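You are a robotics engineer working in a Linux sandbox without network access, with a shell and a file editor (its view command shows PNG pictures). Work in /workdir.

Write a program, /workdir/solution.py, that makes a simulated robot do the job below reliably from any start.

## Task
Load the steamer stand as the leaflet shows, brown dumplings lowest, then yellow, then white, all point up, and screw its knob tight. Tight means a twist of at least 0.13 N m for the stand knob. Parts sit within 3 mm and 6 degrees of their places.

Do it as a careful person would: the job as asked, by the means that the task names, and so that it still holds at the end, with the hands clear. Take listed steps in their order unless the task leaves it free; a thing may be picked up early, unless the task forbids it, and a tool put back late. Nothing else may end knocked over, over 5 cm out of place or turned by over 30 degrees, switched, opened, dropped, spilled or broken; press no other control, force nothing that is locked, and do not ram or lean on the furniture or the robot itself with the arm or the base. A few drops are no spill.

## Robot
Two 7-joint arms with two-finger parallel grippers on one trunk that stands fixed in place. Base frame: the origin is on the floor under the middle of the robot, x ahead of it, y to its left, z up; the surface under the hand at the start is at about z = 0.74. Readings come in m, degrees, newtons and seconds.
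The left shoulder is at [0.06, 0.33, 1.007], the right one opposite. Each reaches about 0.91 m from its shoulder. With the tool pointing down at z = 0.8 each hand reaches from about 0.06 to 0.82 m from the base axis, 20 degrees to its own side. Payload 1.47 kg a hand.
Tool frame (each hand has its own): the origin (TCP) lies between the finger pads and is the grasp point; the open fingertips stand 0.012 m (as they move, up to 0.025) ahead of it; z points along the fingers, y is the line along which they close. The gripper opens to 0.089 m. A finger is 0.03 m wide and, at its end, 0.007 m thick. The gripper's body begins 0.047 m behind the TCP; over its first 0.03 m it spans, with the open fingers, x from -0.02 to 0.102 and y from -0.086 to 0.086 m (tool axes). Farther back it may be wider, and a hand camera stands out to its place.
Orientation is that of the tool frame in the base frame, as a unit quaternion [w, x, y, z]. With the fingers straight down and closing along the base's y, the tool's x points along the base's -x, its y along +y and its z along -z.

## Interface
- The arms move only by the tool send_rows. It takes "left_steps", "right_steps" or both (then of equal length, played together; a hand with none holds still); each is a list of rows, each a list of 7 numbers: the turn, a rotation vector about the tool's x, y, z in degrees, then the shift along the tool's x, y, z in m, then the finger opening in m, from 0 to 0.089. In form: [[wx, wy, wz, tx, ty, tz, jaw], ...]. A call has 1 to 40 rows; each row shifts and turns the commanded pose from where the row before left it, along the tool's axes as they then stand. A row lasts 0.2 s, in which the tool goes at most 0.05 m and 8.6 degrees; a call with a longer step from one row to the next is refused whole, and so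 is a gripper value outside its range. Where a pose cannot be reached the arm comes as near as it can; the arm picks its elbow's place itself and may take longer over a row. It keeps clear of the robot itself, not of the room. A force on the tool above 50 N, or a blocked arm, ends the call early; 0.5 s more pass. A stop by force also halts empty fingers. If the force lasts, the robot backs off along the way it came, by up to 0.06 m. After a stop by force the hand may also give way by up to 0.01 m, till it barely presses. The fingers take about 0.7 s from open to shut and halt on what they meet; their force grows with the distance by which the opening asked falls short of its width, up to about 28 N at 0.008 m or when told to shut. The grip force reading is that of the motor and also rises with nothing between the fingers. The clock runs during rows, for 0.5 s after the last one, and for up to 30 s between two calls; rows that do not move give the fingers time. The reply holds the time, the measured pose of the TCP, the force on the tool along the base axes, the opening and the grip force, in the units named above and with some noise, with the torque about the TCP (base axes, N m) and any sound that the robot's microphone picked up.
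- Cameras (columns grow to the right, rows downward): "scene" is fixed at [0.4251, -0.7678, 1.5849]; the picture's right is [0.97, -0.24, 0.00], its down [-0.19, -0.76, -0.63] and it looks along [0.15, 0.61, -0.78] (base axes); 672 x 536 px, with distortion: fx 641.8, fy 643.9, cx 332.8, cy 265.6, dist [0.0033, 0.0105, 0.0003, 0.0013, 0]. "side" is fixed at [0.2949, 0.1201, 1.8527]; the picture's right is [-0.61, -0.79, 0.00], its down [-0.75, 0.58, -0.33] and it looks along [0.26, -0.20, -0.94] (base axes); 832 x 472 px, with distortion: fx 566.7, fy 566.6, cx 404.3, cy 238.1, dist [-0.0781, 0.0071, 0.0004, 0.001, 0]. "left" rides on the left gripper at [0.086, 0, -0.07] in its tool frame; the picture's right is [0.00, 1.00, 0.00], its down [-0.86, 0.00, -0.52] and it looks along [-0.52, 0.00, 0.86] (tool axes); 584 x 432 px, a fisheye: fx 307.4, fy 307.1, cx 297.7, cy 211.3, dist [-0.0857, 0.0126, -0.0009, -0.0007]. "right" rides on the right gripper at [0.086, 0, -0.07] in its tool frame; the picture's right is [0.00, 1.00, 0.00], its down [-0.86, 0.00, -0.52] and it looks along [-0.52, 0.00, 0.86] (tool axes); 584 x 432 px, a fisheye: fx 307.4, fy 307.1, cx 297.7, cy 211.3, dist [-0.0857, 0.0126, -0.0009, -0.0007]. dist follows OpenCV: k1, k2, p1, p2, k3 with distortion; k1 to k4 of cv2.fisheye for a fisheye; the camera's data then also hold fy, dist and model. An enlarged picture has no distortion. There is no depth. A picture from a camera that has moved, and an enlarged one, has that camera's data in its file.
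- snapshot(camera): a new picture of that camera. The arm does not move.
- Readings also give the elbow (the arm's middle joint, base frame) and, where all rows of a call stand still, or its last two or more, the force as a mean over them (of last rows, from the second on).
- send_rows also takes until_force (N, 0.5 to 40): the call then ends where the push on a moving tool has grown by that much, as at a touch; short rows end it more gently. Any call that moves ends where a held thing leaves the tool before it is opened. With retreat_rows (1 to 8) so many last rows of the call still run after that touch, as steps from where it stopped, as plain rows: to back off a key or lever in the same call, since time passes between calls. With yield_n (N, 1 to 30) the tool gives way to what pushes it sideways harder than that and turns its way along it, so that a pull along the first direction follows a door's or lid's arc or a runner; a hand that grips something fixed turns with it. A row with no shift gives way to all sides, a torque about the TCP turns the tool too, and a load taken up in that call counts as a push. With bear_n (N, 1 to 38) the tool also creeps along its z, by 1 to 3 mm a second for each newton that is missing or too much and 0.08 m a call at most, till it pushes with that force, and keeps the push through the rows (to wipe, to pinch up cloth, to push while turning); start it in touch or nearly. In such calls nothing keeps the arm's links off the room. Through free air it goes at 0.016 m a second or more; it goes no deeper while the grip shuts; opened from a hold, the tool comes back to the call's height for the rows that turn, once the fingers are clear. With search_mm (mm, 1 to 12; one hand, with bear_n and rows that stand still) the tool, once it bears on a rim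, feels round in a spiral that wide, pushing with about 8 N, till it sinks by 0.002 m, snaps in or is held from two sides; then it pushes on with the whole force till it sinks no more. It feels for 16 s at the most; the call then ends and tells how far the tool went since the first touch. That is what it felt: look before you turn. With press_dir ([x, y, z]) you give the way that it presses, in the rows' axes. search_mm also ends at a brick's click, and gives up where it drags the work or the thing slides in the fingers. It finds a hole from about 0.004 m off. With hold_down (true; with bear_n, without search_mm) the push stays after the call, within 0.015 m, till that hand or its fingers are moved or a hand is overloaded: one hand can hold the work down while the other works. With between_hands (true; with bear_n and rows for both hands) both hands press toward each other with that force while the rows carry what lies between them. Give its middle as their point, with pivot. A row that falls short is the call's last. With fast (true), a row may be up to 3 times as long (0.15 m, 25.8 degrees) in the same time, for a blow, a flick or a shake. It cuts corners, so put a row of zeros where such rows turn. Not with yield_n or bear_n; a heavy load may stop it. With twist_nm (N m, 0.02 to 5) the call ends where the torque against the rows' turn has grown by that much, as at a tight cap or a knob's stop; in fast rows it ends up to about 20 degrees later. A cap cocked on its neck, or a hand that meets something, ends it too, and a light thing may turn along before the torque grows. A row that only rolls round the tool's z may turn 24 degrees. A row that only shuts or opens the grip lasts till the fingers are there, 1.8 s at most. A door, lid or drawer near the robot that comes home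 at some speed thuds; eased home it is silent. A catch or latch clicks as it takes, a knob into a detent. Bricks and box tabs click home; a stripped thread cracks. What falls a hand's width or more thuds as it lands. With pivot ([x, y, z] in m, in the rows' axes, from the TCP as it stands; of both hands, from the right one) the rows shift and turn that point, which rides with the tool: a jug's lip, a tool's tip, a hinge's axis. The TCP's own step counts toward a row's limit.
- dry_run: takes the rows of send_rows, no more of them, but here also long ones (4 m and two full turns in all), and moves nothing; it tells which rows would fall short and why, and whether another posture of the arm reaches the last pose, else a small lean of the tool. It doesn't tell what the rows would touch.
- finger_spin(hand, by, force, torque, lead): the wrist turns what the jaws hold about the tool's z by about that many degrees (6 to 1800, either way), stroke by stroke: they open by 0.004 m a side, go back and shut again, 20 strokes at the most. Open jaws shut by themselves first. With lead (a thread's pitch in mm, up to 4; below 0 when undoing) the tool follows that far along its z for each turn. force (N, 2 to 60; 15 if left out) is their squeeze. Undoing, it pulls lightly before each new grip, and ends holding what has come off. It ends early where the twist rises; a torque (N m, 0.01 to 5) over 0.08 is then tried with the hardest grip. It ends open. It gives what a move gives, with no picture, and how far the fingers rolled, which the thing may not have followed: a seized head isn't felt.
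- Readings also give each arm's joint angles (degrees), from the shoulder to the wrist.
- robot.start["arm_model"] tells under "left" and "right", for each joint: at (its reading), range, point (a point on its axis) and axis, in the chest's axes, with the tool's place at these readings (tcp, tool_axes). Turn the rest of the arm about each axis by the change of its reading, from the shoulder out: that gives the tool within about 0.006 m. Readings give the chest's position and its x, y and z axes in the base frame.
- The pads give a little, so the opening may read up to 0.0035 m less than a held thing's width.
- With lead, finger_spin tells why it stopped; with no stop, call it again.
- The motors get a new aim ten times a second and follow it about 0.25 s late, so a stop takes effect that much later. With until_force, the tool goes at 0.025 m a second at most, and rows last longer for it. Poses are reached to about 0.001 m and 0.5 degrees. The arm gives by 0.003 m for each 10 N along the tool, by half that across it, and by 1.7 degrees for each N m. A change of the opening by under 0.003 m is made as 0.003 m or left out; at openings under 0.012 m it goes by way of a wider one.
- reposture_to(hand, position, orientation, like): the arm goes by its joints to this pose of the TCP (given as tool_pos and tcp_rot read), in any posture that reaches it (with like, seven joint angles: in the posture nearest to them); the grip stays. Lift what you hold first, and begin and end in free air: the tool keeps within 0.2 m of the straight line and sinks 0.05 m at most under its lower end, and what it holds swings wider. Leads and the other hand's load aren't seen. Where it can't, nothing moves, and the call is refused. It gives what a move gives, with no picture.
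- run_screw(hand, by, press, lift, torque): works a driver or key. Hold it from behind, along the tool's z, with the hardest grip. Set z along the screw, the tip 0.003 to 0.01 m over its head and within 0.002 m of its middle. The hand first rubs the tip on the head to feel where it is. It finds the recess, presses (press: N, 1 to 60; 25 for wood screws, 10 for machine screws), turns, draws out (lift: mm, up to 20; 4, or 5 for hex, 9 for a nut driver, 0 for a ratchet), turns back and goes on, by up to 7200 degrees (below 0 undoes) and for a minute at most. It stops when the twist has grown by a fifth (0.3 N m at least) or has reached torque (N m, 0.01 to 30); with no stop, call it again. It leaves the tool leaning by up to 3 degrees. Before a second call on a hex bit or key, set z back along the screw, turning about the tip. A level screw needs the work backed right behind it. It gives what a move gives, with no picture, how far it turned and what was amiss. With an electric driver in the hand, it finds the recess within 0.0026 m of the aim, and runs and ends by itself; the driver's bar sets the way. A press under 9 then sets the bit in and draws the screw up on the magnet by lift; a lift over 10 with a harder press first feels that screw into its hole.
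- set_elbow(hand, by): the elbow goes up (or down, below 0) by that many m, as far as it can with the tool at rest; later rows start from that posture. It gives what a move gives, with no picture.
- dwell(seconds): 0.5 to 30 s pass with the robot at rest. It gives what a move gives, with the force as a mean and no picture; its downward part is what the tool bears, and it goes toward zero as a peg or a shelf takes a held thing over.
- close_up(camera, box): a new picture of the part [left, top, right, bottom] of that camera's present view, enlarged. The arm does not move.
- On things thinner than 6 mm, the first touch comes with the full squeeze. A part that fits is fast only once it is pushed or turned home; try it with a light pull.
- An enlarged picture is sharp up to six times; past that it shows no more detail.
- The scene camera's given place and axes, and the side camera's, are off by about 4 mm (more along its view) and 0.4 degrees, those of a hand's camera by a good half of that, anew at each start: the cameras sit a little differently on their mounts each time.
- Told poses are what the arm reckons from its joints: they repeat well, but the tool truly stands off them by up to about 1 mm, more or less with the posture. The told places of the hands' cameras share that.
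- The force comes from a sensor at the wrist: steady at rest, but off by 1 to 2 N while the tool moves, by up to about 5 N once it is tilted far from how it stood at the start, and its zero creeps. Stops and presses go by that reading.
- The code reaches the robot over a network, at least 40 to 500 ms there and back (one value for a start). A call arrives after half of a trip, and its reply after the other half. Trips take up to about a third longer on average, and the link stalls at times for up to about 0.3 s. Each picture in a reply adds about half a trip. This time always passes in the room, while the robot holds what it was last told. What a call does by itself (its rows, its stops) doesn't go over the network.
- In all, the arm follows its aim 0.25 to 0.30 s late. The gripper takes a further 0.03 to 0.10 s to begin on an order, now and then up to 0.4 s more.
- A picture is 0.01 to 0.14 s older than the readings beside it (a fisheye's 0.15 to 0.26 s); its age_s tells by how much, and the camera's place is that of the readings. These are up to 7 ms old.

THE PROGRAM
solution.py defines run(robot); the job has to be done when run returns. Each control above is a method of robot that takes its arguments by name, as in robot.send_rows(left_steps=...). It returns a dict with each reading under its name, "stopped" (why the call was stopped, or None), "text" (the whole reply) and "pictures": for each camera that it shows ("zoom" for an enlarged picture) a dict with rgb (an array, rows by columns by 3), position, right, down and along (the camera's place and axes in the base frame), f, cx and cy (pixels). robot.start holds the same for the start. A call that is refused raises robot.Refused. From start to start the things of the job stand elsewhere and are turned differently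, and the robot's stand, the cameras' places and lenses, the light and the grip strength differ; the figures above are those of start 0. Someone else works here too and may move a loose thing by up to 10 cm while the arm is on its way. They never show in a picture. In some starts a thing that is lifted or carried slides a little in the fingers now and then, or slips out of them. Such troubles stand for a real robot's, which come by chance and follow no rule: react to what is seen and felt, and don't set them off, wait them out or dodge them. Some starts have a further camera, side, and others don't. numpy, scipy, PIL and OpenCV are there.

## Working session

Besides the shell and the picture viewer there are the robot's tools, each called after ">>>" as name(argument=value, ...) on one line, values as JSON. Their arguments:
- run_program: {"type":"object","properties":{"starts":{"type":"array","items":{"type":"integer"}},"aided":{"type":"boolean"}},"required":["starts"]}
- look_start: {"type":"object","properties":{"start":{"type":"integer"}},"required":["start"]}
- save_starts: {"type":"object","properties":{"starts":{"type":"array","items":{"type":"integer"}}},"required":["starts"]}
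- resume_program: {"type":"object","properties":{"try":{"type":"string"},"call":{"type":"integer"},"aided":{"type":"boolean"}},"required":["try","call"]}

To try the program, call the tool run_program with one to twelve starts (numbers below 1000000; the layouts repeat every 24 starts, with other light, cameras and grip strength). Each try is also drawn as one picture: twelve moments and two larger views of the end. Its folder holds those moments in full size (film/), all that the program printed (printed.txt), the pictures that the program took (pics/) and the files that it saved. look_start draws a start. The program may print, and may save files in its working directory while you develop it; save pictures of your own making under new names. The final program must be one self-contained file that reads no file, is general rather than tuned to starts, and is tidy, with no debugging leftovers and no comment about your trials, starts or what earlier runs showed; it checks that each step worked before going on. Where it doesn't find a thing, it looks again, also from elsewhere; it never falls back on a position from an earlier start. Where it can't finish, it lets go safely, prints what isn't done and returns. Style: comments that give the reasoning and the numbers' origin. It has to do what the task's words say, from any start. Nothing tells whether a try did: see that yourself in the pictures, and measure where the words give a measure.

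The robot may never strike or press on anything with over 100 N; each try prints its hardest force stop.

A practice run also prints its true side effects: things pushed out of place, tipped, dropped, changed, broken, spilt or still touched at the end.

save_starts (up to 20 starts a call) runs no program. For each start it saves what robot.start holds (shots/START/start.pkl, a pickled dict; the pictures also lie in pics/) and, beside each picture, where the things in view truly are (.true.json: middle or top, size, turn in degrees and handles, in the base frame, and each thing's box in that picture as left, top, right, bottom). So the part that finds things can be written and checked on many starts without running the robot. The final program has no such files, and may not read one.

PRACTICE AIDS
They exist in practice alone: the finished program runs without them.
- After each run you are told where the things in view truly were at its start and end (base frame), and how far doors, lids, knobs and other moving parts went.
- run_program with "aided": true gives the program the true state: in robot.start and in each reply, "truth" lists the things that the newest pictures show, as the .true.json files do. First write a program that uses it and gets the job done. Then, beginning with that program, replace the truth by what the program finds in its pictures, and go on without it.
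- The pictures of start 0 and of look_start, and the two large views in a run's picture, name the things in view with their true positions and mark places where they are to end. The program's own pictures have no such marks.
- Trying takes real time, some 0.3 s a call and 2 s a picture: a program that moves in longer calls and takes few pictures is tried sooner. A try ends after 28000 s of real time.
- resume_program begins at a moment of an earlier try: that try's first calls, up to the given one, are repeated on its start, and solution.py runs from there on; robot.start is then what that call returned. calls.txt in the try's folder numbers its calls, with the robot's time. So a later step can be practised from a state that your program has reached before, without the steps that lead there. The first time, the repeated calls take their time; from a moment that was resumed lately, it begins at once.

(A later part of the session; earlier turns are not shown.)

```bash
cd /workdir && cat src/d_scene.py src/d_arm.py
```

```text
def posts(points, radius, top):
    """Obstacles are upright cylinders that stand on the table: rows of x, y, radius, top."""
    points = np.atleast_2d(points)
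    return np.column_stack(np.broadcast_arrays(points[:, 0], points[:, 1], radius, top))


def clearance(balls, obstacles):
    """The least distance of balls (rows of x, y, z, radius) from obstacles, up to 5 cm."""
    low, high = (balls[:, :3] - balls[:, 3:]).min(0) - 0.05, (balls[:, :3] + balls[:, 3:]).max(0) + 0.05
    near = obstacles[(obstacles[:, 3] > low[2]) & np.all(obstacles[:, :2] + obstacles[:, 2:3] > low[:2], 1)
                     & np.all(obstacles[:, :2] - obstacles[:, 2:3] < high[:2], 1)]
    balls = balls[balls[:, 2] - balls[:, 3] < near[:, 3].max(initial=0) + 0.05]
    beside = cdist(balls[:, :2], near[:, :2]) - near[:, 2]
    above = balls[:, 2:3] - near[:, 3]
    gaps = np.hypot(np.maximum(beside, 0), np.maximum(above, 0)) + np.minimum(np.maximum(beside, above), 0)
    return (gaps - balls[:, 3:]).min(initial=0.05)


class Scene:
    """What is known of the table."""

    def __init__(self, views):
        self.bounds, self.trays = find_table(views), find_trays(views)
        self.rims = np.vstack([posts(np.linspace(a, b, 80), 0.003, RIM) for corners in self.trays
                               for a, b in zip(corners, np.roll(corners, 1, 0))] + [np.zeros((0, 4))])
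        self.leaflet = np.zeros((0, 4))
        foot = find_leaflet(views)
        if foot is not None:    # a tent 0.19 deep and 0.265 high, whose front rises at 60 degrees
            back = heading(bearing(foot[1] - foot[0]) - 90)
            self.leaflet = np.vstack([posts(np.linspace(*foot, 43) + depth * back, 0.008,
                                            TABLE + min(0.015 + 1.73 * depth, 0.27))
                                      for depth in np.arange(0, 0.2, 0.012)])
        self.stand = None   # the rod's foot
        self.plates = 0     # how many are on the rod
        self.cup = None     # the bearing of one of their cups
        self.filled = set()     # which cups of the top plate hold a dumpling
        self.knob_on = False
        self.loose = {**dict.fromkeys(SHAPES, 3), "knob": 1}    # how many of each must lie about
        self.seen = []      # whatever looked like a loose part, the surest first
        self.missed = []    # places at which a close look found nothing

    @property
    def face(self):
        """The height of the top plate's face."""
        return BOSS + FACE + STOREY * (self.plates - 1)

    @property
    def parts(self):
        """The loose parts: of each kind the surest, as many as there must be."""
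        return [part for kind, count in self.loose.items()
                for part in [part for part in self.seen if part.kind == kind][:count]]

    def take_away(self, part):
        self.seen.remove(part)
        self.loose[part.kind] -= 1

    def cups(self):
        return at_height(self.stand, self.face - CUP_DEPTH) + CUP_OUT * heading(self.cup + np.arange(0, 360, 120))

    def floor(self, point):
        """The point of the table or the tray under that point."""
        inside = any(cv2.pointPolygonTest(corners, (float(point[0]), float(point[1])), False) > 0
                     for corners in self.trays)
        return at_height(point, TRAY if inside else TABLE)

    def on_plate(self, part):
        return self.plates and apart(part.middle, self.stand) < 0.066

    def obstacles(self, without=None):
        found = [self.rims, self.leaflet]
        for part in self.parts + [Part("white", self.cups()[k]) for k in self.filled]:
            if part is not without:
                found += [posts(ring.mean(0), radius * MM + MM, ring[:, 2].max() + MM)
                          for ring, (radius, _) in zip(part.rings(), part.shape.profile)]
        if self.stand is not None:
            found += [posts(self.stand, 0.003, ROD_TOP), posts(self.stand, 0.06, TRAY + 0.003),
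                      posts(self.stand, 0.015, ROD_TOP + 0.02 if self.knob_on else BOSS)]
        if self.plates:
            found += [posts(self.stand, 0.065, self.face), posts(self.stand, 0.008, self.face + 0.01),
                      posts(self.stand + 0.064 * heading(np.arange(0, 360, 3)), 0.001, self.face + 0.003)]
        return np.vstack(found)

    def hidden(self, view, point):
        """Whether the leaflet, whose drawings look like parts, or the stand is in the way."""
        screens = self.leaflet
        if not self.plates or apart(point, self.stand) > 0.06 or point[2] < self.face - 0.01:
            screens = np.vstack([screens, posts(self.stand, 0.06, self.face + 0.015 if self.plates else BOSS + 0.005)])
        sight = np.linspace(point + 0.012 * UP, view.place, 60)
        return clearance(np.column_stack([sight, np.zeros(60)]), screens) < 0

    def find_stack(self, patches):
        """Looks for the top plate in patches at its height; tells whether it was there."""
        found = [plate for patch in patches for plate in find_plates(patch)
                 if abs(plate.foot[2] + FACE - self.face) < 0.007 and apart(plate.foot, self.stand) < 0.125]
        if found:
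            plate = max(found, key=lambda plate: plate.score)
            self.stand = at_height(plate.foot, TABLE)
            self.cup += wrap(plate.cup - self.cup, 120)
        return bool(found)

    def find_bare_stand(self, patches, plates):
        """Looks for the stand's round foot; tells whether it was there."""
        found = [peak for patch in patches for peak in patch.peaks(patch.roundness(0.0595, least=0.8), 0.5, 0.05)
                 if all(apart(peak[0], plate.foot) > 0.06 for plate in plates)]
        if found:
            self.stand = at_height(max(found, key=lambda peak: peak[1])[0], TABLE)
        return bool(found)

    def search(self, views, kinds, axes=(UP,)):
        """Whatever looks like a part of these shapes, with one of these axes, on the table or
        astray on the top plate. A part's look changes with the line of sight, so it is drawn
        anew for each square of 6 cm."""
        squares = product(*[np.arange(low + 0.01, high + 0.01, 0.06) for low, high in self.bounds.T])
        places, found = [self.floor(square) for square in squares], []
        if self.plates:
            places += list(at_height(self.stand, self.face - 0.004) + 0.04 * heading(self.cup + np.arange(0, 360, 60)))
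        for place in places:
            near = [view for view in sorted(views, key=lambda view: apart(view.place, place))
                    if view.sample(ring_of(place, 0, 0.04), view.free).mean() > 0.3 and not self.hidden(view, place)][:4]
            patches = [Patch(view, place + 0.013 * UP, 0.06, 1400) for view in near]
            for kind, axis in product(kinds, axes) if near else ():
                for part in match(patches, resting(kind, place, axis), 0.031, least=1.4):
                    if part.score > 0.17 and bool(self.on_plate(part)) == (place[2] > RIM):
                        found += [replace(part, kind=kind) for kind in kinds_for(near, part)]
        known = [self.stand] + [self.cups()[cup] for cup in self.filled]
        return [part for part in found if apart(part.middle, known).min() > 0.019]

    def keep(self, found):
        """Keeps the surest of the parts that claim one place."""
        self.seen = []
        for part in sorted(found, key=lambda part: (part.kind != "plate", -self.trust(part))):
            if all(apart(part.middle, other.middle) > (0.06 if other.kind == "plate" else 0.022) for other in self.seen):
                self.seen.append(part)

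    def trust(self, part):
        return part.score * 0.7 ** sum(apart(part.foot, place) < 0.012 for place in self.missed)

    def read(self, views):
        """Finds the stand and the loose parts in views of the whole table; tells whether the
        stand was there."""
        def patches(z, scale=None):
            return [Patch(view, at_height(view.aim, z), 0.24, scale) for view in views]

        plates = [plate for patch in patches(TRAY + FACE) for plate in find_plates(patch)]
        if not (self.find_stack(patches(self.face)) if self.plates else self.find_bare_stand(patches(TRAY, 800), plates)):
            return False
        plates = [plate for plate in plates if apart(plate.foot, self.stand) > 0.03]
        self.keep(plates + self.search(views, ("white", "sleeve", "knob")))
        # A toppled dumpling or knob still passes for an upright one, but not so a sleeve.
        if sum(part.kind == "sleeve" and self.trust(part) > 0.3 for part in self.seen) < self.loose["sleeve"]:
            self.keep(self.seen + self.search(views, ("sleeve",), heading(np.arange(0, 180, 22.5))))
        return True

    def free_spots(self):
        """Places on the table's front half with room for a small part, and a cost for each:
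        it is best where much is free and a tray's rim would stop what rolls."""
        obstacles, found = self.obstacles(), []
        for spot in product(np.arange(self.bounds[0][0] + 0.06, 0.7, 0.025), np.arange(*self.bounds[:, 1] + (0.08, -0.08), 0.025)):
            spot = self.floor(spot)
            room = clearance(np.array([[*spot, 0]]), obstacles)
            if room > 0.028:
                found.append((spot, 60 * (0.05 - room) + (spot[2] == TABLE)))
        return found


class Stuck(Exception):
    """The job cannot go on."""


class Mishap(Exception):
    """A step went wrong in a way that another look and another try may mend."""


def between(start, end, step, angle, least=1):
    """The poses that divide the straight way from start to end, the last being end."""
    spin = turn_between(start[1], end[1])
    count = max(int(max(np.linalg.norm(end[0] - start[0]) / step, np.linalg.norm(spin) / angle) + 1), least)
    return [(start[0] + share * (end[0] - start[0]), start[1] @ turn(share * spin))
            for share in np.arange(1, count + 1) / count]


@lru_cache
def hand_points(gap):
    """The hand's faces as balls (x, y, z, radius) so close that the rod cannot pass between."""
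    found = []
    for low, high in hand_boxes(gap):
        step, radius = (0.003, 0) if min(high - low) < 0.02 else (0.01, 0.005)
        low, high = low + 0.6 * radius, high - 0.6 * radius
        grid = np.stack(np.meshgrid(*[np.linspace(a, b, int((b - a) / step) + 2) for a, b in zip(low, high)]), -1)
        found.append(np.insert(grid[((grid == low) | (grid == high)).any(-1)], 3, radius, axis=1))
    return np.vstack(found)


class Arm:
    """One arm with its gripper and camera."""

    def __init__(self, robot, side):
        self.robot, self.side = robot, side
        self.note(robot.start)
        self.shoulder = np.add(robot.start["arm_model"][side]["point"][0], robot.start["chest position"])
        self.sense = np.sign(robot.start["arm_model"][side]["axis"][0][2])    # one arm counts its turns backward
        self.jaw = min(self.gap, OPEN)
        self.mount = None
        self.load = None    # the held part, in the tool frame
        self.source = None  # the pose in which it was picked up

    def note(self, reply):
        w, x, y, z = reply[self.side + "_tcp_rot"]
        self.axes = Rotation.from_quat([x, y, z, w]).as_matrix()
        self.tcp = np.array(reply[self.side + "_tool_pos"])
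        self.force = np.array(reply[self.side + "_wrist_force"])
        self.torque = np.array(reply[self.side + "_wrist_torque"])
        self.gap = reply[self.side + "_finger_gap"]
        self.squeeze = reply[self.side + "_finger_force"]
        self.joints = reply[self.side + "_joint angles"]
        self.reply = reply
        return reply

    @property
    def pose(self):
        return self.tcp, self.axes

    @property
    def azimuth(self):
        return bearing(self.axes[:, 1]) + 90

    def rows(self, poses, step, angle):
        rows, last = [], self.pose
        for goal in poses:
            if rows and np.allclose(goal[0], last[0]) and np.allclose(goal[1], last[1]):
                continue
            for pose in between(last, goal, step, angle):
                rows.append([*turn_between(last[1], pose[1]), *last[1].T @ (pose[0] - last[0]), self.jaw])
                last = pose
            rows.append([0, 0, 0, 0, 0, 0, self.jaw])    # so that the corner is not cut
        return [[float(value) for value in row] for row in rows]

    def send(self, rows, **limits):
        """Plays rows; tells whether they all ran."""
        for first in range(0, len(rows), 40):
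            if self.note(self.robot.send_rows(**{self.side + "_steps": rows[first:first + 40]}, **limits))["stopped"]:
                return False
        return True

    def move(self, *poses, step=0.04, **limits):
        """Goes straight from pose to pose and lets the arm settle; tells whether it got there."""
        rows = self.rows(poses, step, 8)
        return self.send(rows + rows[-1:], **limits) and np.linalg.norm(self.tcp - poses[-1][0]) < 0.008

    def go(self, *poses, **options):
        if not self.move(*poses, **options):
            raise Mishap(f"the {self.side} hand did not get through ({self.reply['stopped'] or 'out of reach'})")

    def reaches(self, *poses):
        reply = self.robot.dry_run(**{self.side + "_steps": self.rows(poses, 0.2, 45)})
        return not any("would fall short" in key for key in reply)

    def grip(self, jaw):
        self.jaw = jaw
        self.send([[0, 0, 0, 0, 0, 0, jaw]])

    def roll(self, degrees, rate, lead=0, **limits):
        """Turns about the tool's axis, rate degrees a row, going lead along it in all."""
        count = int(abs(degrees) / rate) + 1
        return self.send([[0, 0, float(degrees / count), 0, 0, float(lead / count), self.jaw]] * count, **limits)

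    def press(self, depth, degrees=0):
        """A short step along and about the tool's axis, with still rows for a steady reading."""
        self.send([[0, 0, degrees / 2, 0, 0, depth / 2, self.jaw]] * 2 + [[0, 0, 0, 0, 0, 0, self.jaw]] * 2)

    @property
    def rolled(self):
        """The last joint's angle, growing as a right-hand screw is driven."""
        return self.sense * self.joints[6]

    def reposture(self, tcp, axes):
        """Goes to a pose with the elbow up and the wrist untwisted."""
        x, y, z, w = Rotation.from_matrix(axes).as_quat()
        like = [float(self.sense * bearing(tcp - self.shoulder)), 0, 0, 135, 0, 10, 0]
        self.note(self.robot.reposture_to(hand=self.side, position=[float(v) for v in tcp],
                                          orientation=[float(v) for v in (w, x, y, z)], like=like))

    def twist(self):
        """How far the upper arm or the forearm is turned about itself."""
        return max(abs(self.joints[2]), abs(self.joints[4]))

    def wrist(self, pose):
        """The wrist joint lies 0.247 behind the TCP and 0.076 off the tool's axis, toward
        the shoulder (from the arm model); it gets 0.642 from the shoulder at most."""
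        along = pose[1][:, 2]
        back = pose[0] - 0.247 * along
        side = self.shoulder - back
        side -= along * (side @ along)
        return back + 0.076 * side / np.linalg.norm(side)

    def strain(self, pose):
        """0 while the arm is comfortable, 1 where it is stretched or folded to its limit."""
        span = np.linalg.norm(self.wrist(pose) - self.shoulder)
        return max(0, (span - 0.595) / 0.047, (0.25 - span) / 0.08)

    def balls(self, pose, gap, load=None):
        """The hand, the wrist, the forearm's end and the load as balls, for clearance()."""
        tcp, axes = pose
        hand = hand_points(round(gap, 3))
        wrist = self.wrist(pose)
        joints = np.vstack([np.linspace(tcp - 0.19 * axes[:, 2], tcp - 0.27 * axes[:, 2], 3),
                            np.linspace(wrist, (wrist + self.shoulder) / 2 + 0.05 * UP, 6)])
        found = [np.column_stack([tcp + hand[:, :3] @ axes.T, hand[:, 3]]), np.column_stack([joints, np.full(9, 0.055)])]
        if load:
            ring = tcp + axes @ load.foot + 0.008 * UP + max(load.radius - 0.01, 0) * heading(np.arange(0, 360, 10))
            found.append(np.column_stack([ring, np.full(len(ring), 0.012)]))
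        return np.vstack(found)

    def calibrate(self, picture):
        """Fits the camera's mount to a picture of the open fingers; tells whether it could."""
        self.lens, self.mount_axes = picture, self.axes.T @ camera_axes(picture)
        self.told = self.axes.T @ (picture["position"] - self.tcp)
        self.mount = fit_mount(View(picture, self.told, self.mount_axes), self.gap)
        return self.mount is not None

    def look(self, point, half):
        """An enlarged view of what lies within about half of point."""
        wide = View(self.lens, self.tcp + self.axes @ self.mount, self.axes @ self.mount_axes)
        size = self.lens["rgb"].shape[1::-1]
        reach = np.clip(self.lens["f"] * np.arctan(half / np.linalg.norm(point - wide.place)), 40, 200)
        middle = np.clip(wide.pixels(point), reach, np.array(size) - reach)
        box = [int(v) for v in (*middle - reach, *middle + reach)]
        picture = self.robot.close_up(camera=self.side, box=box)["pictures"]["zoom"]
        self.axes = camera_axes(picture) @ self.mount_axes.T    # newer and finer than the readings
        self.tcp = picture["position"] - self.axes @ self.told
        view = View(picture, self.tcp + self.axes @ self.mount, camera_axes(picture), point)
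        view.hide_hand(self.tcp, self.axes, self.gap)
        return view

    def take(self, part):
        """Notes where a part, given in the base frame, sits in the hand."""
        self.load = Part(part.kind, self.axes.T @ (part.foot - self.tcp), axis=self.axes.T @ part.axis,
                         cup=part.cup - self.azimuth)

    def held(self):
        """The held part in the base frame."""
        return Part(self.load.kind, self.tcp + self.axes @ self.load.foot, axis=self.axes @ self.load.axis,
                    cup=self.load.cup + self.azimuth)

    def holding(self, foot, azimuth):
        """The pose in which the held part stands upright with its underside at foot."""
        axes = tool_axes(azimuth)
        axes = upright(axes @ self.load.axis) @ axes
        return foot - axes @ self.load.foot, axes

    def holds(self):
        """A dumpling hardly keeps the fingers from their aim, but it loads their motor."""
        return self.gap > self.load.shape.width - 0.004 and self.squeeze > 0.35
```

```bash
cd /workdir && sed -n 1,270p src/e_job.py
```

```text
class Job:
    def __init__(self, robot):
        self.robot = robot
        self.arms = self.left, self.right = Arm(robot, "left"), Arm(robot, "right")
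        self.busy = None    # the arm that is not parked
        self.scene = None
        self.failures = 0   # of the present step
        self.dice = np.random.default_rng(0)

    # Getting about

    def routes(self, arm, goal):
        """The ways to a pose that clear everything and seem within reach, the lowest first:
        up, across and down, if need be by way of a point nearer the robot."""
        obstacles = self.scene.obstacles() if self.scene else np.zeros((0, 4))
        start, gap = arm.pose, max(arm.gap, arm.jaw)
        if clearance(arm.balls(goal, arm.jaw, arm.load), obstacles) < -0.002:
            return
        strain = max(0.9, arm.strain(start), arm.strain(goal)) + 0.01
        for z, back in product(np.arange(min(start[0][2], goal[0][2]), 1.12, 0.02), (0, 0.05, 0.1, 0.15)):
            first, last = ((at_height(tcp, max(z, tcp[2])), axes) for tcp, axes in (start, goal))
            middle = moved(between(first, last, np.inf, np.inf, 2)[0], (-back, 0, 0))
            poses = [first] + between(first, middle, 0.015, 5) + between(middle, last, 0.015, 5)
            if (all(arm.strain(pose) < strain for pose in poses) and
                    all(clearance(arm.balls(pose, gap, arm.load), obstacles) > 0.01 for pose in poses)):
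                yield [first, middle, last, goal] if back else [first, last, goal]

    def try_routes(self, arm, goal):
        route = next((route for route in islice(self.routes(arm, goal), 6) if arm.reaches(*route)), None)
        if route:
            arm.go(*route)
        return bool(route)

    def travel(self, arm, goal):
        if not self.try_routes(arm, goal):
            self.ready(arm, afresh=True)
            if not self.try_routes(arm, goal):
                raise Mishap(f"the {arm.side} hand finds no free way")

    def parked(self, arm):
        side = np.sign(arm.shoulder[1])
        return np.array([0.48, 0.48 * side, 1.02]), tool_axes(20 * side, 35)

    def park(self, arm):
        if not self.try_routes(arm, self.parked(arm)):    # then by the joints, from high above everything
            arm.move(moved(arm.pose, 0.04 * UP), (at_height(arm.tcp - 0.1 * heading(arm.azimuth), 1.02), arm.axes))
            if arm.tcp[2] < 1:
                raise Mishap(f"the {arm.side} hand cannot rise")
            arm.reposture(*self.parked(arm))
        if arm.twist() > 20:
            arm.reposture(*self.parked(arm))

    def use(self, arm):
        """Only one arm is over the table's middle at a time."""
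        if self.busy not in (None, arm):
            self.park(self.busy)
        self.busy = arm

    def ready(self, arm, afresh=False):
        """Gets an arm into its plain posture, with the upper arm leaning forward. Where that
        passes the vertical on a straight way, the shoulder's joints spin on to their ends."""
        self.use(arm)
        if afresh or arm.twist() > 60 or arm.joints[1] < 5:
            self.park(arm)
            arm.reposture(np.array([0.72, arm.shoulder[1], 1.01]), tool_axes(0))

    def best_way(self, ways, floor, room, without=None):
        """Of (arm, poses, gap, cost, answer), the cost and the answer of the way that is the
        least strained and the nearest to having that much room from all that is over floor."""
        obstacles = self.scene.obstacles(without)
        obstacles = obstacles[obstacles[:, 3] > floor + 0.0005]
        best = (np.inf, None)
        for arm, poses, gap, cost, answer in ways:
            swing = wrap(bearing(poses[0][1][:, 1]) + 90 - bearing(poses[0][0] - arm.shoulder))
            strain = max(map(arm.strain, poses))
            cost += (swing / 60) ** 2 + 2 * strain ** 2
            cost += max(self.failures - 1, 0) * 0.5 * self.dice.random()    # not the same way that failed twice
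            if strain < 1 and cost < best[0]:
                free = min(clearance(arm.balls(pose, gap, arm.load), obstacles) for pose in poses)
                cost += 6 * max(0, 1 - free / room) ** 2
                if free > -0.001 and cost < best[0]:
                    best = (cost, answer)
        return best

    # Looking

    def survey(self):
        """Looks down on the whole table with both hands."""
        views = []
        for arm, rows in ((self.left, (0.45, 0.66)), (self.right, (0.44, 0.55, 0.66))):
            self.use(arm)
            self.park(arm)
            side, arm.jaw = np.sign(arm.shoulder[1]), OPEN
            for x, y in [(x, 0.36) for x in rows] + [(x, 0.12) for x in rows[::-1]]:
                self.travel(arm, (np.array([x, y * side, 1.01]), tool_axes(0, 30)))
                if arm.mount is not None or arm.calibrate(self.robot.snapshot(camera=arm.side)["pictures"][arm.side]):
                    views.append(arm.look(np.array([x + 0.12, y * side, TRAY]), 0.18))
        self.scene = self.scene or Scene(views)
        if not self.scene.read(views):
            raise Mishap("the stand is not in sight")
        self.log("survey", self.scene.stand, [(part.kind[0], part.foot[:2], part.score) for part in self.scene.parts])

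    def see_stack(self, arm):
        """Finds the top plate from close by."""
        middle = at_height(self.scene.stand, self.scene.face)
        if not self.scene.find_stack([Patch(arm.look(middle - 0.02 * heading(arm.azimuth), 0.1), middle, 0.09)]):
            raise Mishap("the top plate is not where it was")
        self.log("stack", self.scene.stand, self.scene.cup)

    def see_load(self, arm):
        """Measures how the held part sits in the fingers, since it may have slid."""
        held = arm.held()
        seen = find_near(arm.look(held.middle, held.radius + 0.015), held, 0.012)
        self.log("load", arm.gap, arm.squeeze, held, seen)
        if seen is None or not arm.holds():
            raise Mishap(f"the {NAMES[held.kind]} is not seen in the fingers")
        if held.shape is DUMPLING and tilt_of(seen.axis) < 4:    # no more than the error of its measure
            seen.axis = held.axis
        arm.take(seen)

    def look_down_on_stack(self, arm):
        self.ready(arm)
        arm.jaw = 0.08
        self.travel(arm, corner_pose(at_height(self.scene.stand, ROD_TOP + 0.04), bearing(self.scene.stand - arm.shoulder), 0.03))
        self.see_stack(arm)

    def look_round(self, arm, part):
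        """Views of a part from its left, from above and from its right."""
        azimuth, views = bearing(part.foot - arm.shoulder), []
        arm.jaw = 0.08
        for back, aside in ((0.13, 0.17), (0.03, 0), (0.13, -0.17)):
            place = at_height(part.foot + aside * heading(azimuth + 90), 0.95)
            if any(self.try_routes(arm, (place - (back + more) * heading(azimuth), tool_axes(azimuth, 35))) for more in (0, 0.1)):
                views.append(arm.look(part.middle, 0.06))
        return [view for view in views if not self.scene.hidden(view, at_height(part.middle, part.rings()[..., 2].min()))]

    def seated(self, arm, colour, cup):
        """Whether a dumpling stands point up in the cup, whose flat bottom gives it 2.5 mm of play."""
        place = self.scene.cups()[cup]
        seen = find_near(arm.look(place + 0.01 * UP, 0.04), Part(colour, place), 0.012)
        self.log("placed", seen, seen and seen.foot - place)
        return seen is not None and apart(seen.foot, place) < 0.004 and tilt_of(seen.axis) < 6

    # Picking up and putting down

    def grip_pose(self, part, azimuth, lean):
        tcp, axes = corner_pose(part.shape.grip * UP, azimuth, part.shape.width, lean)
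        tip = upright(part.axis).T
        return part.foot + tip @ tcp, tip @ axes

    def plan_grip(self, part):
        """The cost of picking a part up, and the best (arm, azimuth, lean)."""
        ways = []
        for arm, lean, swing in product(self.arms, (45, 55), sorted(range(-90, 91, 10), key=abs)):
            azimuth = bearing(part.foot - arm.shoulder) + swing
            cost = 1.5 * (lean != 45) + 6 * ((arm is self.left) != (part.kind == "plate"))
            if part.kind == "plate":    # it has to be turned to the stand's cups, too
                to_stand = bearing(self.scene.stand - arm.shoulder)
                cost += (wrap(azimuth + self.scene.cup - part.cup - to_stand, 120) / 60) ** 2
            pose = self.grip_pose(part, azimuth, lean)
            ways.append((arm, [pose, moved(pose, HOVER)], part.shape.width + 0.016, cost, (arm, azimuth, lean)))
        return self.best_way(ways, part.foot[2] + part.shape.grip, 0.008, part)

    def settle(self, part):
        """Puts a part on the surface under it, unless it plainly lies askew or higher."""
        floor = self.scene.floor(part.foot)
        if tilt_of(part.axis) < 5 and part.foot[2] - floor[2] < 0.005:
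            part.foot, part.axis = floor, UP

    def fetch(self, kind):
        """Gives an arm that holds a part of that kind."""
        scene = self.scene
        parts = [part for part in scene.parts if part.kind == kind]
        for part in parts:
            self.settle(part)
        plans = [(*self.plan_grip(part), part) for part in parts]
        cost, way, part = min(plans, key=lambda plan: plan[0] + 10 * max(0, 0.45 - scene.trust(plan[2]))
                              - 300 * max(0, plan[2].foot[2] - TRAY), default=(0, None, None))
        if way is None:
            raise Mishap(f"no {NAMES[kind]} is in sight and in reach")
        arm, azimuth, lean = way
        self.log("fetch", part, cost, arm.side, azimuth, lean)
        self.ready(arm)
        arm.jaw = part.shape.width + 0.025
        short = 0.055 * (kind == "plate") * heading(azimuth)    # or the fingers would hide its holes
        self.travel(arm, moved(self.grip_pose(part, azimuth, lean), HOVER - short))
        seen = find_near(arm.look(part.middle, part.radius + 0.035), part, 0.015)
        self.log("examine", seen)
        if kind != "plate" and not (seen and seen.score > part.shape.sure and tilt_of(seen.axis) < 4.5):
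            seen = self.set_right(arm, part)
        if seen is None:
            scene.missed.append(part.foot)
            raise Mishap(f"the {NAMES[kind]} is not where it was seen")
        part.foot, part.cup, part.axis = seen.foot, seen.cup, seen.axis if kind == "plate" else UP
        self.settle(part)
        self.pick(arm, part, self.grip_pose(part, azimuth, lean))
        return arm

    def pick(self, arm, part, pose):
        """Takes hold of a part from just above it and lifts it."""
        opening = arm.jaw = part.shape.width + 0.014
        self.travel(arm, moved(pose, HOVER))
        arm.move(pose, step=0.005, until_force=4)
        self.log("lowered", arm.tcp - pose[0], arm.force)
        if np.linalg.norm(arm.tcp - pose[0]) < 0.003:
            arm.grip(part.shape.jaw)
        self.log("gripped", arm.tcp - pose[0], arm.gap, arm.squeeze)
        if abs(arm.gap - part.shape.width) > 0.004:
            arm.grip(opening)
            arm.move(moved(pose, HOVER), step=0.015)
            raise Mishap(f"the fingers did not get hold of the {NAMES[part.kind]}")
        arm.take(part)
        arm.source = arm.pose
        self.scene.take_away(part)
        arm.go(moved(pose, HOVER), step=0.015)

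    def let_go(self, arm, opening):
        arm.grip(arm.load.shape.width + opening)
        arm.load = None

    def put_down(self, arm, pose):
        """Sets the held part down among the loose ones."""
        kind = arm.load.kind
        self.travel(arm, moved(pose, HOVER))
        arm.move(pose, step=0.005, until_force=4)
        self.let_go(arm, 0.014)
        self.scene.loose[kind] += 1
        arm.go(moved(pose, HOVER), step=0.015)

    def empty_hands(self):
        """Puts back what is held; what has been lost counts as loose again, too."""
        for arm in self.arms:
            if arm.load and arm.holds():
                self.put_down(arm, arm.source)
            elif arm.load:
                self.scene.loose[arm.load.kind] += 1
                arm.load = None

    def plan_turn(self, part, floor):
        """How to take a part across its axis so that leaning the hand stands it up:
        (arm, pose, the lean at which to set it down). Between the leans of -35 and 65 degrees
        neither the camera nor the gripper's body comes lower than the fingertips."""
        ways, leans = [], range(-35, 66, 5)
        for arm, swing, lean in product(self.arms, range(-120, 121, 8), (-35, -25, 0, 25, 45, 55, 65)):
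            axes = tool_axes(bearing(part.foot - arm.shoulder) + swing, lean)
            axis = axes.T @ part.axis
            if abs(axis[1]) < (0.5 if part.shape is DUMPLING else 0.15):
                pose = part.foot + 0.01 * part.axis - (finger_reach(part.shape.width) - 0.009) * axes[:, 2], axes
                pose = over(pose, floor, part.shape.width)
                rest, last = min((tilt_of(tool_axes(0, last) @ axis), last) for last in leans)
                cost = min(rest, 70) / 8 + 30 * axis[1] ** 2 + 2 * (arm is self.left) + (last < 0)
                ways.append((arm, [pose, moved(pose, HOVER)], part.shape.width + 0.016, cost, (arm, pose, last)))
        return self.best_way(sorted(ways, key=lambda way: way[3]), floor, 0.005, part)[1]

    def plan_setting_down(self, arm, lean):
        """The pose in which the held part rests on a free spot, or None."""
        ways = []
        for (spot, cost), swing in product(self.scene.free_spots(), (0, -35, 35)):
            axes = tool_axes(bearing(spot - arm.shoulder) + swing, lean)
            pose = resting(arm.load.kind, spot, axes @ arm.load.axis).foot - axes @ arm.load.foot, axes
            pose = over(pose, spot[2], arm.gap)
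            ways.append((arm, [pose], arm.gap + 0.016, cost + 3 * apart(spot, arm.tcp), pose))
        return self.best_way(sorted(ways, key=lambda way: way[3]), TRAY, 0.015)[1]

    def set_right(self, arm, part):
        """Looks at a doubtful part from several sides. Gives it if it stands upright on the
        table after all, and None if it is not there. A part that is toppled, or astray on the
        plate, is stood on a free spot, and the step has to begin again."""
```

```bash
cd /workdir && sed -n 270,520p src/e_job.py; cat exp/log.py
```

```text
        plate, is stood on a free spot, and the step has to begin again."""
        scene = self.scene
        floors = scene.face - np.linspace(CUP_DEPTH, 0, 3) if scene.on_plate(part) else [scene.floor(part.middle)[2]]
        views = self.look_round(arm, part)
        seen = find_pose(views, part, floors) if views else None
        self.log("pose", seen, seen and bearing(seen.axis), len(views))
        if seen is None or (tilt_of(seen.axis) < 1 and not scene.on_plate(part)):
            return seen
        part.foot, part.axis = seen.foot, seen.axis
        way = self.plan_turn(part, floors[-1])
        if way is None:
            raise Mishap(f"a fallen {NAMES[part.kind]} is out of reach")
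        arm, pose, lean = way
        self.log("turn", arm.side, bearing(pose[1][:, 1]) + 90, 180 - tilt_of(pose[1][:, 2]), lean)
        self.ready(arm)
        self.pick(arm, part, pose)
        self.put_down(arm, self.plan_setting_down(arm, lean) or pose)
        raise Mishap(f"a fallen {NAMES[part.kind]} had to be set right")

    def clear_up(self):
        """Deals with the parts that have fallen onto the plate, or are known to lie."""
        scene, arm = self.scene, self.right
        for part in scene.parts:
            if part.kind != "plate" and (scene.on_plate(part) or tilt_of(part.axis) > 45):
                cup = int(apart(scene.cups(), part.middle).argmin()) if scene.plates else None
                if scene.on_plate(part) and part.kind == COLOURS[scene.plates - 1] and cup not in scene.filled:
                    self.look_down_on_stack(arm)
                    if self.seated(arm, part.kind, cup):
                        scene.take_away(part)
                        scene.filled.add(cup)
                        continue
                self.ready(arm)
                if self.set_right(arm, part) is None:
                    scene.missed.append(part.foot)
                    scene.seen.remove(part)

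    # Loading the stand

    def thread(self, arm, azimuth, seat):
        """Lowers the held part over the rod till its underside rests at the height seat."""
        scene = self.scene
        short = (arm.load.radius + 0.018) * heading(azimuth)    # so that the rod shows beyond it
        for _ in range(2):
            self.travel(arm, arm.holding(at_height(scene.stand, ROD_TOP + 0.016) - short, azimuth))
            self.see_load(arm)
            if arm.load.kind == "plate":
                azimuth += wrap(scene.cup - arm.load.cup - azimuth, 120)
            top = at_height(scene.stand, ROD_TOP)
            top, score = find_rod(arm.look(top, 0.02), top, 0.008)
            self.log("rod", top - scene.stand, score)
            if score < 0.27:
                raise Mishap("the rod is not where it was")
            scene.stand = at_height(top, TABLE)
            above = arm.holding(top + 0.016 * UP, azimuth)
            arm.go(above, step=0.02)
            arm.go(moved(above, -0.008 * UP), step=0.005, until_force=8)    # takes out what the long step missed
            self.log("over", arm.tcp - above[0], turn_between(above[1], arm.axes))
            # A snug bore binds at 3 N now and then, so only 8 N count as a touch.
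            arm.move(moved(arm.pose, (seat - 0.009 - arm.held().foot[2]) * UP), step=0.005, until_force=8)
            early = arm.held().foot[2] - seat    # by as much as it has slid down in the fingers
            self.log("seat", early, arm.force, arm.gap)
            if not arm.holds():
                break
            if -0.005 < early < min(0.011, (ROD_TOP - seat) / 2):
                return
            arm.go((at_height(arm.tcp, above[0][2]), arm.axes), step=0.01)
        raise Mishap(f"the {NAMES[arm.load.kind]} did not go down the rod")

    def withdraw(self, arm):
        self.let_go(arm, 0.01)
        arm.move(moved(arm.pose, 0.01 * UP - 0.03 * arm.axes[:, 2]), step=0.015)

    def add_plate(self):
        scene = self.scene
        if not scene.plates:    # one cup toward the right shoulder puts all three in that hand's reach
            scene.cup = bearing(self.right.shoulder - scene.stand)
        arm = self.fetch("plate")
        # Up first: held by its short hub alone, it is not to pass low over the other plates.
        self.travel(arm, moved(arm.pose, (ROD_TOP + 0.016 - arm.held().foot[2]) * UP))
        straight = bearing(scene.stand - arm.shoulder)
        self.thread(arm, straight + wrap(scene.cup - arm.load.cup - straight, 120), BOSS + STOREY * scene.plates)
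        # It may have turned in the fingers on its way down; the cups are to be one above another.
        seen = find_near(arm.look(arm.held().middle, 0.08), arm.held(), 0.012)
        self.log("turned", seen and wrap(scene.cup - seen.cup, 120), seen)
        if seen and 1 < abs(error := wrap(scene.cup - seen.cup, 120)) < 20:
            rod, spin = arm.held().foot, turn(error * UP)
            arm.move((rod + spin @ (arm.tcp - rod) + 0.5 * MM * UP, spin @ arm.axes))
        scene.plates, scene.filled = scene.plates + 1, set()
        self.withdraw(arm)

    def cup_poses(self, arm, cup, azimuth):
        """For a held dumpling: as deep in a cup as the fingers can go, above that, and the way
        back to where the plate can be seen."""
        pose = over(arm.holding(self.scene.cups()[cup] + MM * UP, azimuth), self.scene.face, arm.gap)
        return [pose] + [moved(pose, 0.035 * UP - back * heading(azimuth)) for back in np.linspace(0, 0.05, 6)]

    def add_dumpling(self, colour):
        scene = self.scene
        arm = self.fetch(colour)
        cup = max({0, 1, 2} - scene.filled, key=lambda k: apart(scene.cups()[k], arm.shoulder))
        azimuths = bearing(scene.cups()[cup] - arm.shoulder) + np.array(sorted(range(-90, 91, 5), key=abs))
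        cost, azimuth = self.best_way([(arm, self.cup_poses(arm, cup, azimuth), 0.036, 0, azimuth)
                                       for azimuth in azimuths], scene.face, 0.0045)
        if azimuth is None:
            raise Mishap("a cup is out of reach")
        self.log("cup", cost, azimuth - azimuths[0], wrap(bearing(scene.stand - scene.cups()[cup]) - azimuth))
        self.travel(arm, self.cup_poses(arm, cup, azimuth)[-1])
        self.see_load(arm)
        self.see_stack(arm)
        pose, above, *_, before = self.cup_poses(arm, cup, azimuth)
        arm.go(before, above, step=0.02)
        arm.move(pose, step=0.004, until_force=3)
        self.log("down", arm.tcp - pose[0], arm.gap, arm.squeeze)
        if np.linalg.norm(arm.tcp - pose[0]) > 0.008:
            raise Mishap("something is in the way to the cup")
        self.let_go(arm, 0.007)
        arm.move(above, step=0.01)
        if not self.seated(arm, colour, cup):
            scene.loose[colour] += 1
            raise Mishap(f"a {NAMES[colour]} does not sit right")
        scene.filled.add(cup)
        arm.go(before, step=0.02)

    def fill_plate(self, colour):
        scene = self.scene
        while len(scene.filled) < 3:
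            self.add_dumpling(colour)
            self.failures = 0
        self.look_down_on_stack(self.right)    # the last chance to mend what the next plate covers
        for cup in range(3):
            if not self.seated(self.right, colour, cup):
                scene.filled.remove(cup)
                scene.loose[colour] += 1
        if len(scene.filled) < 3:
            raise Mishap(f"a {NAMES[colour]} has been disturbed")

    def add_sleeve(self):
        arm = self.fetch("sleeve")
        self.thread(arm, bearing(self.scene.stand - arm.shoulder), self.scene.face + 0.010)
        self.withdraw(arm)

    def add_knob(self):
        if not self.scene.knob_on:
            arm = self.fetch("knob")
            self.thread(arm, bearing(self.scene.stand - arm.shoulder), KNOB_REST)
            self.withdraw(arm)
            self.scene.knob_on = True
        self.tighten(min(self.arms, key=lambda arm: apart(arm.shoulder, self.scene.stand)))

    # Screwing the knob down

    def tighten(self, arm):
        scene = self.scene
        self.look_down_on_stack(arm)
        knob = Part("knob", at_height(scene.stand, KNOB_REST))
        knob = find_near(arm.look(knob.middle, 0.04), knob, 0.008)
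        self.log("knob", knob, scene.stand)
        if knob is None:
            scene.knob_on, scene.loose["knob"] = False, 1
            raise Mishap("the knob is not on the rod")
        arm.jaw, tcp = 0.044, knob.foot + 0.024 * UP    # the fingertips end just over its underside
        arm.go(moved(arm.pose, 0.03 * UP), (tcp + 0.05 * UP, tool_axes(arm.azimuth, 0)))
        arm.go((tcp, arm.axes), step=0.01, until_force=8)
        for _ in range(14):    # the thread has 6.5 turns of 1 mm, and a stroke makes three quarters of one
            arm.roll(-140 - arm.rolled, 23)
            arm.go((tcp, arm.axes))
            idle, start = arm.torque[2], arm.rolled
            arm.grip(0)
            if not arm.gap > 0.026:
                arm.grip(0.044)
                raise Mishap("the fingers did not get hold of the knob")
            arm.press(0.003)    # 5 N keep the stand from turning with the running knob
            seated = not arm.roll(140 - start, 20, 0.0008, twist_nm=0.08)
            tcp = tcp - (arm.rolled - start) / 360 * MM * UP
            self.log("stroke", arm.rolled, arm.gap, arm.force, arm.torque[2], idle)
            tight = seated and self.last_twist(arm, idle)
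            arm.press(-0.003)
            arm.grip(0.044)
            if tight:
                return arm.go(moved(arm.pose, 0.06 * UP))
        raise Mishap("the knob does not come tight")

    def last_twist(self, arm, idle):
        """Turns the seated knob on till it resists with 0.24 N m, well over the 0.13 asked for
        and the readings' noise of 0.02; tells whether the wrist's range sufficed. The twist grows
        by 0.02 N m for each 4 degrees, and each 10 N of push hold the stand against 0.23 N m."""
        depth, twists = 0.010, [0, 0]
        arm.press(depth)
        while arm.rolled < 165 and np.mean(twists[-2:]) < 0.24 and len(twists) < 90:
            more = MM * (arm.force[2] < 18 and depth < 0.02)
            arm.press(more, 4)
            depth += more
            twists.append(arm.torque[2] - idle)
        self.log("twists", twists, arm.force)
        arm.press(0.003 - depth)
        return np.mean(twists[-2:]) >= 0.24

    # The whole

    def attempt(self, step, *arguments):
        """Does a step; after a mishap, begins it again with empty hands and a new look at everything."""
        self.failures = 0
        while self.failures < 8:
            try:
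                if self.failures or not self.scene:
                    self.empty_hands()
                    self.survey()
                    self.clear_up()
                return step(*arguments)
            except (Mishap, self.robot.Refused) as why:
                print(f"Looking again: {why}.")
                self.log("MISHAP", why)
                self.failures += 1
        raise Stuck

    def unfold(self):
        for arm in self.arms:
            arm.calibrate(self.robot.start["pictures"][arm.side])
        for arm in self.arms:
            arm.move((at_height(arm.tcp, max(arm.tcp[2], 1.05)), arm.axes))
            arm.reposture(*self.parked(arm))

    def run(self):
        steps = [step for colour in COLOURS for step in (
            (f"the plate for the {colour} dumplings", self.add_plate),
            (f"the {colour} dumplings", self.fill_plate, colour),
            (f"the sleeve over the {colour} dumplings", self.add_sleeve))] + [("the knob", self.add_knob)]
        try:
            self.unfold()
            while steps:
                self.attempt(*steps[0][1:])
                del steps[0]
            print("The stand is loaded and its knob is tight.")
        except (Stuck, self.robot.Refused):
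            print("Not done:", ", ".join(step[0] for step in steps) + ".")
        try:
            self.empty_hands()
            self.use(None)
        except (Mishap, self.robot.Refused) as why:
            print(f"The hands are not parked: {why}.")


def run(robot):
    Job(robot).run()

import pickle as _pk, sys as _sys, time as _tm
_N=[0]; _TAG=['']; _TR=[[]]; _F=open('log.txt','w'); _C=[0,0.0]
def _fmt(x):
    if isinstance(x,Part): return '<%s %s s%.2f tilt%.1f%s%s>'%(x.kind,_fmt(x.foot),x.score,tilt_of(x.axis),' cup%.1f'%x.cup if x.kind=='plate' else '',' c%.2f'%x.clear if hasattr(x,'clear') else '')
    if isinstance(x,(np.ndarray,list,tuple)): return '['+' '.join(_fmt(v) for v in x)+']'
    if isinstance(x,(float,np.floating)): return '%.4f'%x if abs(x)<2 else '%.1f'%x
    return str(x)[:90]
def _log(*a):
    _F.write('%d %.0fs v%d '%(_C[0],_C[1],_N[0])+' '.join(_fmt(x) for x in a)+'\n'); _F.flush()
def _near(P):
    T=[t for t in _TR[0] if apart(t['centre'],P)<.03 and 'stand'!=t['name'][-5:]]
    return min(T,key=lambda t:np.linalg.norm(np.array(t['centre'])-P)) if T else None
def _jlog(self,*a):
    ex=[]
    for x in a:
        if isinstance(x,Part) and a[0] in('examine','placed','load','knob','pose','turned'):
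            c=x.middle; t=_near(c)
            ex=['| truth',t['name'],np.round((c-t['centre'])*1e3,1).tolist().__str__(),'tilt',t['tilt']] if t else []
    _log(*a,*ex)
Job.log=_jlog
class log: colours=(); clear=0
_fn=find_near
def find_near(view,part,within):
    log.clear=0; r=_fn(view,part,within)
    if part.kind!='plate':
        _log('near',_sys._getframe(1).f_code.co_name,part.kind,r is not None,[r.score if r else 0.],log.colours,float(log.clear))
    return r
_look=Arm.look
def _logged(self,point,half):
    v=_look(self,point,half); _N[0]+=1
    tag=_TAG[0] or _sys._getframe(1).f_code.co_name
    rd={k:x for k,x in self.reply.items() if k not in('pictures','text','truth')}
    _pk.dump(dict(picture=v.picture,place=v.place,axes=v.axes,tcp=self.tcp,R=self.axes,gap=self.gap,read=rd,truth=_TR[0],point=point,half=half,side=self.side,mount=self.mount,load=self.load and dict(vars(self.load))),open('v%03d_%s.pkl'%(_N[0],tag),'wb'))
    return v
Arm.look=_logged
_ARMS=[]; _LAST=[None]; _ai=Arm.__init__
def _init(s,*a): _ai(s,*a); _ARMS.append(s)
Arm.__init__=_init
class _Spy:
    def __init__(s,r): s.r=r; s.start=r.start; s.Refused=r.Refused
    def __getattr__(s,n):
        def f(**k):
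            r=getattr(s.r,n)(**k); _C[0]+=1; _C[1]=r.get('time_s',_C[1])
            _LAST[0]=r.get('truth') or _LAST[0]
            if n in('close_up','snapshot'): _TR[0]=r.get('truth',[])
            if r.get('stopped') and 'as much as was asked' not in r['stopped']: _log('STOPPED',r['stopped'][:90],r['stopped'][90:180])
            for a in _ARMS:
                if a.load and n=='send_rows' and r.get('truth'):
                    w,x,y,z=r[a.side+'_tcp_rot']; R=Rotation.from_quat([x,y,z,w]).as_matrix(); t=np.array(r[a.side+'_tool_pos'])
                    c=t+R@a.load.middle
                    T=[u for u in r['truth'] if a.load.kind in u['name'] and 'stand' not in u['name']]
                    if T:
                        u=min(T,key=lambda u:np.linalg.norm(u['centre']-c)); e=(u['centre']-c)*1e3
                        if np.linalg.norm(e)>3.5 or u['tilt']>5: _log('SLID',a.load.kind,np.round(e).tolist().__str__(),'tilt',u['tilt'],'at',t,r[a.side+'_finger_gap'],r[a.side+'_finger_force'])
            for key in r:
                if 'sound' in key or 'heard' in key or 'short' in key: _F.write('%d KEY %s %s %s\n'%(_C[0],key,r['text'][29:170].replace('\n',';') if n=='dry_run' else r[key],[np.round(a.joints).astype(int).tolist() for a in _ARMS if a.side+'_steps' in k] if n=='dry_run' else ''))
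            return r
        return f
_run=run
def run(robot):
    try: _run(_Spy(robot))
    finally:
        _log('END cpu %.0f'%_tm.process_time())
        if _LAST[0]: _pk.dump(_LAST[0],open('last_truth.pk','wb'))
```

```bash
cd /workdir && cat dev.py t24.py; ls; nproc
```

```text
import pickle,glob,sys
from PIL import Image
for f in ['a_head','b_view','c_find','d_scene']:
    try: exec(open(f'/workdir/src/{f}.py').read())
    except FileNotFoundError: pass
class log: pass
def q2R(q): return Rotation.from_quat([q[1],q[2],q[3],q[0]]).as_matrix()
def mount_of(pic,rd,h):
    R=q2R(rd[h+'_tcp_rot']); M=R.T@camera_axes(pic); told=R.T@(pic['position']-rd[h+'_tool_pos'])
    return fit_mount(View(pic,told,M),rd[h+'_finger_gap']),M,told
def mkview(pic,rd,h,mt):
    A=camera_axes(pic); R=A@mt[1].T; t=np.array(rd[h+'_tool_pos'])
    v=View(pic,t+R@mt[0],A); v.hide_hand(t,R,rd[h+'_finger_gap']); v.read=rd; v.R=R; v.t=t; return v
_m={}
def old(name,start=0):
    p=pickle.load(open(name+'.pkl','rb')); rd=p['read']
    h=min(('left','right'),key=lambda h:np.linalg.norm(p['position']-rd[h+'_tool_pos']))
    if (start,h) not in _m:
        st=pickle.load(open(f'/workdir/shots/{start}/start.pkl','rb')); _m[start,h]=mount_of(st['pictures'][h],st,h)
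    return mkview(p,rd,h,_m[start,h])
def u8(a,lo=None,hi=None):
    a=np.asarray(a,float)
    if a.ndim==2: a=np.repeat(((a-(lo if lo is not None else a.min()))/((hi if hi is not None else a.max())-(lo if lo is not None else a.min())))[...,None]*255,3,2)
    return np.clip(a,0,255).astype(np.uint8)
def sheet(ims,out,cols,w,labels=None):
    ims=[cv2.resize(u8(i),(w,int(w*i.shape[0]/i.shape[1])),interpolation=cv2.INTER_AREA if i.shape[1]>w else cv2.INTER_LINEAR) for i in ims]
    h=max(i.shape[0] for i in ims); M=np.zeros((h*((len(ims)+cols-1)//cols),w*cols,3),np.uint8)
    for k,i in enumerate(ims):
        if labels:
            for j,l in enumerate(str(labels[k]).split('\n')): cv2.putText(i,l,(2,11+12*j),0,0.38,(255,0,255),1)
        M[k//cols*h:k//cols*h+i.shape[0],k%cols*w:k%cols*w+w]=i
    Image.fromarray(M).save(out)
np.set_printoptions(precision=4,suppress=True,linewidth=200)
def new(f):
    d=pickle.load(open(f,'rb'))
    if f[5:8]<'017':
        t=d['picture']['position']-d['R']@np.array([.086,0,-.07])
        d['place']=d['place']+d['R']@np.array([-1.4e-3,0,0.95e-3])+t-d['tcp']; d['tcp']=t
    v=View(d['picture'],d['place'],d['axes'],d.get('point')); v.hide_hand(d['tcp'],d['R'],d['gap']); v.d=d; v.name=f[5:-4]; return v
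def truth(v,n): return [t for t in v.d['truth'] if n in t['name']]
def G(pat): return sorted(glob.glob('runs/'+pat+'.pkl'))
def scatter(groups,xl,yl,xr,yr,S=520):
    im=np.full((S,S,3),255,np.uint8); f=lambda x,y:(int((x-xr[0])/(xr[1]-xr[0])*S),int(S-(y-yr[0])/(yr[1]-yr[0])*S))
    for x in np.linspace(*xr,11): cv2.line(im,f(x,yr[0]),f(x,yr[1]),(225,225,225)); cv2.putText(im,'%.2g'%round(x,3),(f(x,0)[0],S-4),0,.35,(0,0,0))
    for y in np.linspace(*yr,11): cv2.line(im,f(xr[0],y),f(xr[1],y),(225,225,225)); cv2.putText(im,'%.2g'%round(y,3),(0,f(0,y)[1]),0,.35,(0,0,0))
    for X,Y,col,m in groups:
        for x,y in zip(X,Y): cv2.drawMarker(im,f(x,y),col,cv2.MARKER_TILTED_CROSS,7) if m else cv2.circle(im,f(x,y),2,col,-1)
    cv2.putText(im,f'x:{xl} y:{yl}',(40,14),0,.5,(255,0,0)); return im
from dev import *
import re,collections
D=collections.defaultdict(list)
for f in glob.glob('runs/033*/log.txt'):
    for l in open(f):
        m=re.search(r'near (\w+) (\w+) (\w+) \[([^\]]*)\] \[([^\]]*)\]',l)
        if m and m[4] and float(m[4].split()[0])>.2: D[m[2],m[1]].append([float(m[4].split()[0])]+[float(x) for x in m[5].split()])
for k in sorted(D): X=np.array(D[k]); print(k,len(X),np.round(X.min(0),2),np.round(X.max(0),2))
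out=pickle.load(open('t21.pkl','rb')); R=[]
for name,(found,T,b,st) in out.items():
    for t in T:
        if 'brown' in t['name']:
            R.append([max([f[2] for f in found if f[0]==k and apart(f[1],t['centre'])<.012]+[0]) for k in('white','knob')]+[t['tilt']])
R=np.array(R); print('dumpling minus knob score on browns',np.round(np.percentile((R[:,0]-R[:,1])[R[:,2]<5],[0,5,20,50]),2),np.round((R[:,0]-R[:,1])[R[:,2]>5],2))
def point(view, band, within=0.012,hp=5,clip=.1,r0=2.5,r1=11):
    patch = Patch(view, band, within + 0.012, 5000)
    grey = np.log(cv2.GaussianBlur(patch.rgb.mean(2), (0, 0), 0.8) + 10)
    grey = grey-cv2.GaussianBlur(grey,(0,0),hp)
    body = np.float32(apart(patch.points, band) < 0.0135) * patch.free
    steps = np.arange(-within, within, 0.4 * MM)
    tries = np.stack(np.meshgrid(steps, steps), -1).reshape(-1, 1, 2)
    total, count = 0, 0
    for radius in np.arange(r0, r1, 0.5) * MM:
        where = np.float32((tries + radius * heading(np.arange(0, 365, 5))[:, :2]) * patch.scale + patch.half)
        inside = cv2.remap(body, where, None, cv2.INTER_LINEAR); inside = inside[:, 1:] * inside[:, :-1]
        total += inside * np.clip(np.diff(cv2.remap(grey, where, None, cv2.INTER_LINEAR), axis=1), -clip, clip); count += inside
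    s=((total / (count + 4)) ** 2).sum(1)
    return band + np.r_[tries[s.argmax(), 0], 0], s.max()/np.percentile(s,90)
S=[]
for f in G('033_start*/v*add_dumpling')+G('033_start*/v*see_load')+G('033_start2[45]/v*fetch')+G('031_start*/v*hover'):
    v=new(f)
    if not v.d['truth']: continue
    t=min(v.d['truth'],key=lambda t:np.linalg.norm(t['centre']-v.aim))
    if np.linalg.norm(t['centre']-v.aim)>.012 or 'dump' not in t['name']: continue
    g=Part(t['name'].split()[0],t['centre']-.0157*UP); m=match([Patch(v,g.middle,.04,3000)],g,.012,.6)[0]; S.append((v,m,t['tilt'],f[-9:-4]))
for kw in (dict(hp=3,clip=.05),dict(hp=3,clip=.02),dict(hp=2,clip=.02),dict(hp=5,clip=.03)):
    R=collections.defaultdict(list)
    for v,m,tl,tag in S:
        band=m.foot+.006*UP; p,c=point(v,band,**kw); R[tl>20,tag].append((apart(v.slide(p,band[2]+.0255),band)*1e3,c))
    print(kw)
    for k in sorted(R): X=np.array(R[k]); print('  ',k,len(X),np.round(np.sort(X[:,0])[-4:] if not k[0] else np.sort(X[:,0])[:4],1),np.round(np.percentile(X[:,1],[0,10,50,100]),1))
all.py
build.sh
dev.py
exp
lib0.py
m.py
m1.png
m2.png
mont.py
o.png
o2.png
old
pics
rect.py
runs
sets.pkl
shots
solution.py
src
start0
t1.py
t10.py
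t11.py
t12.py
t2.py
t20.py
t21.pkl
t21.py
t22.py
t23.py
t24.py
t3.py
t4.py
t5.py
t6.py
t7.py
t8.py
t9.py
2
```

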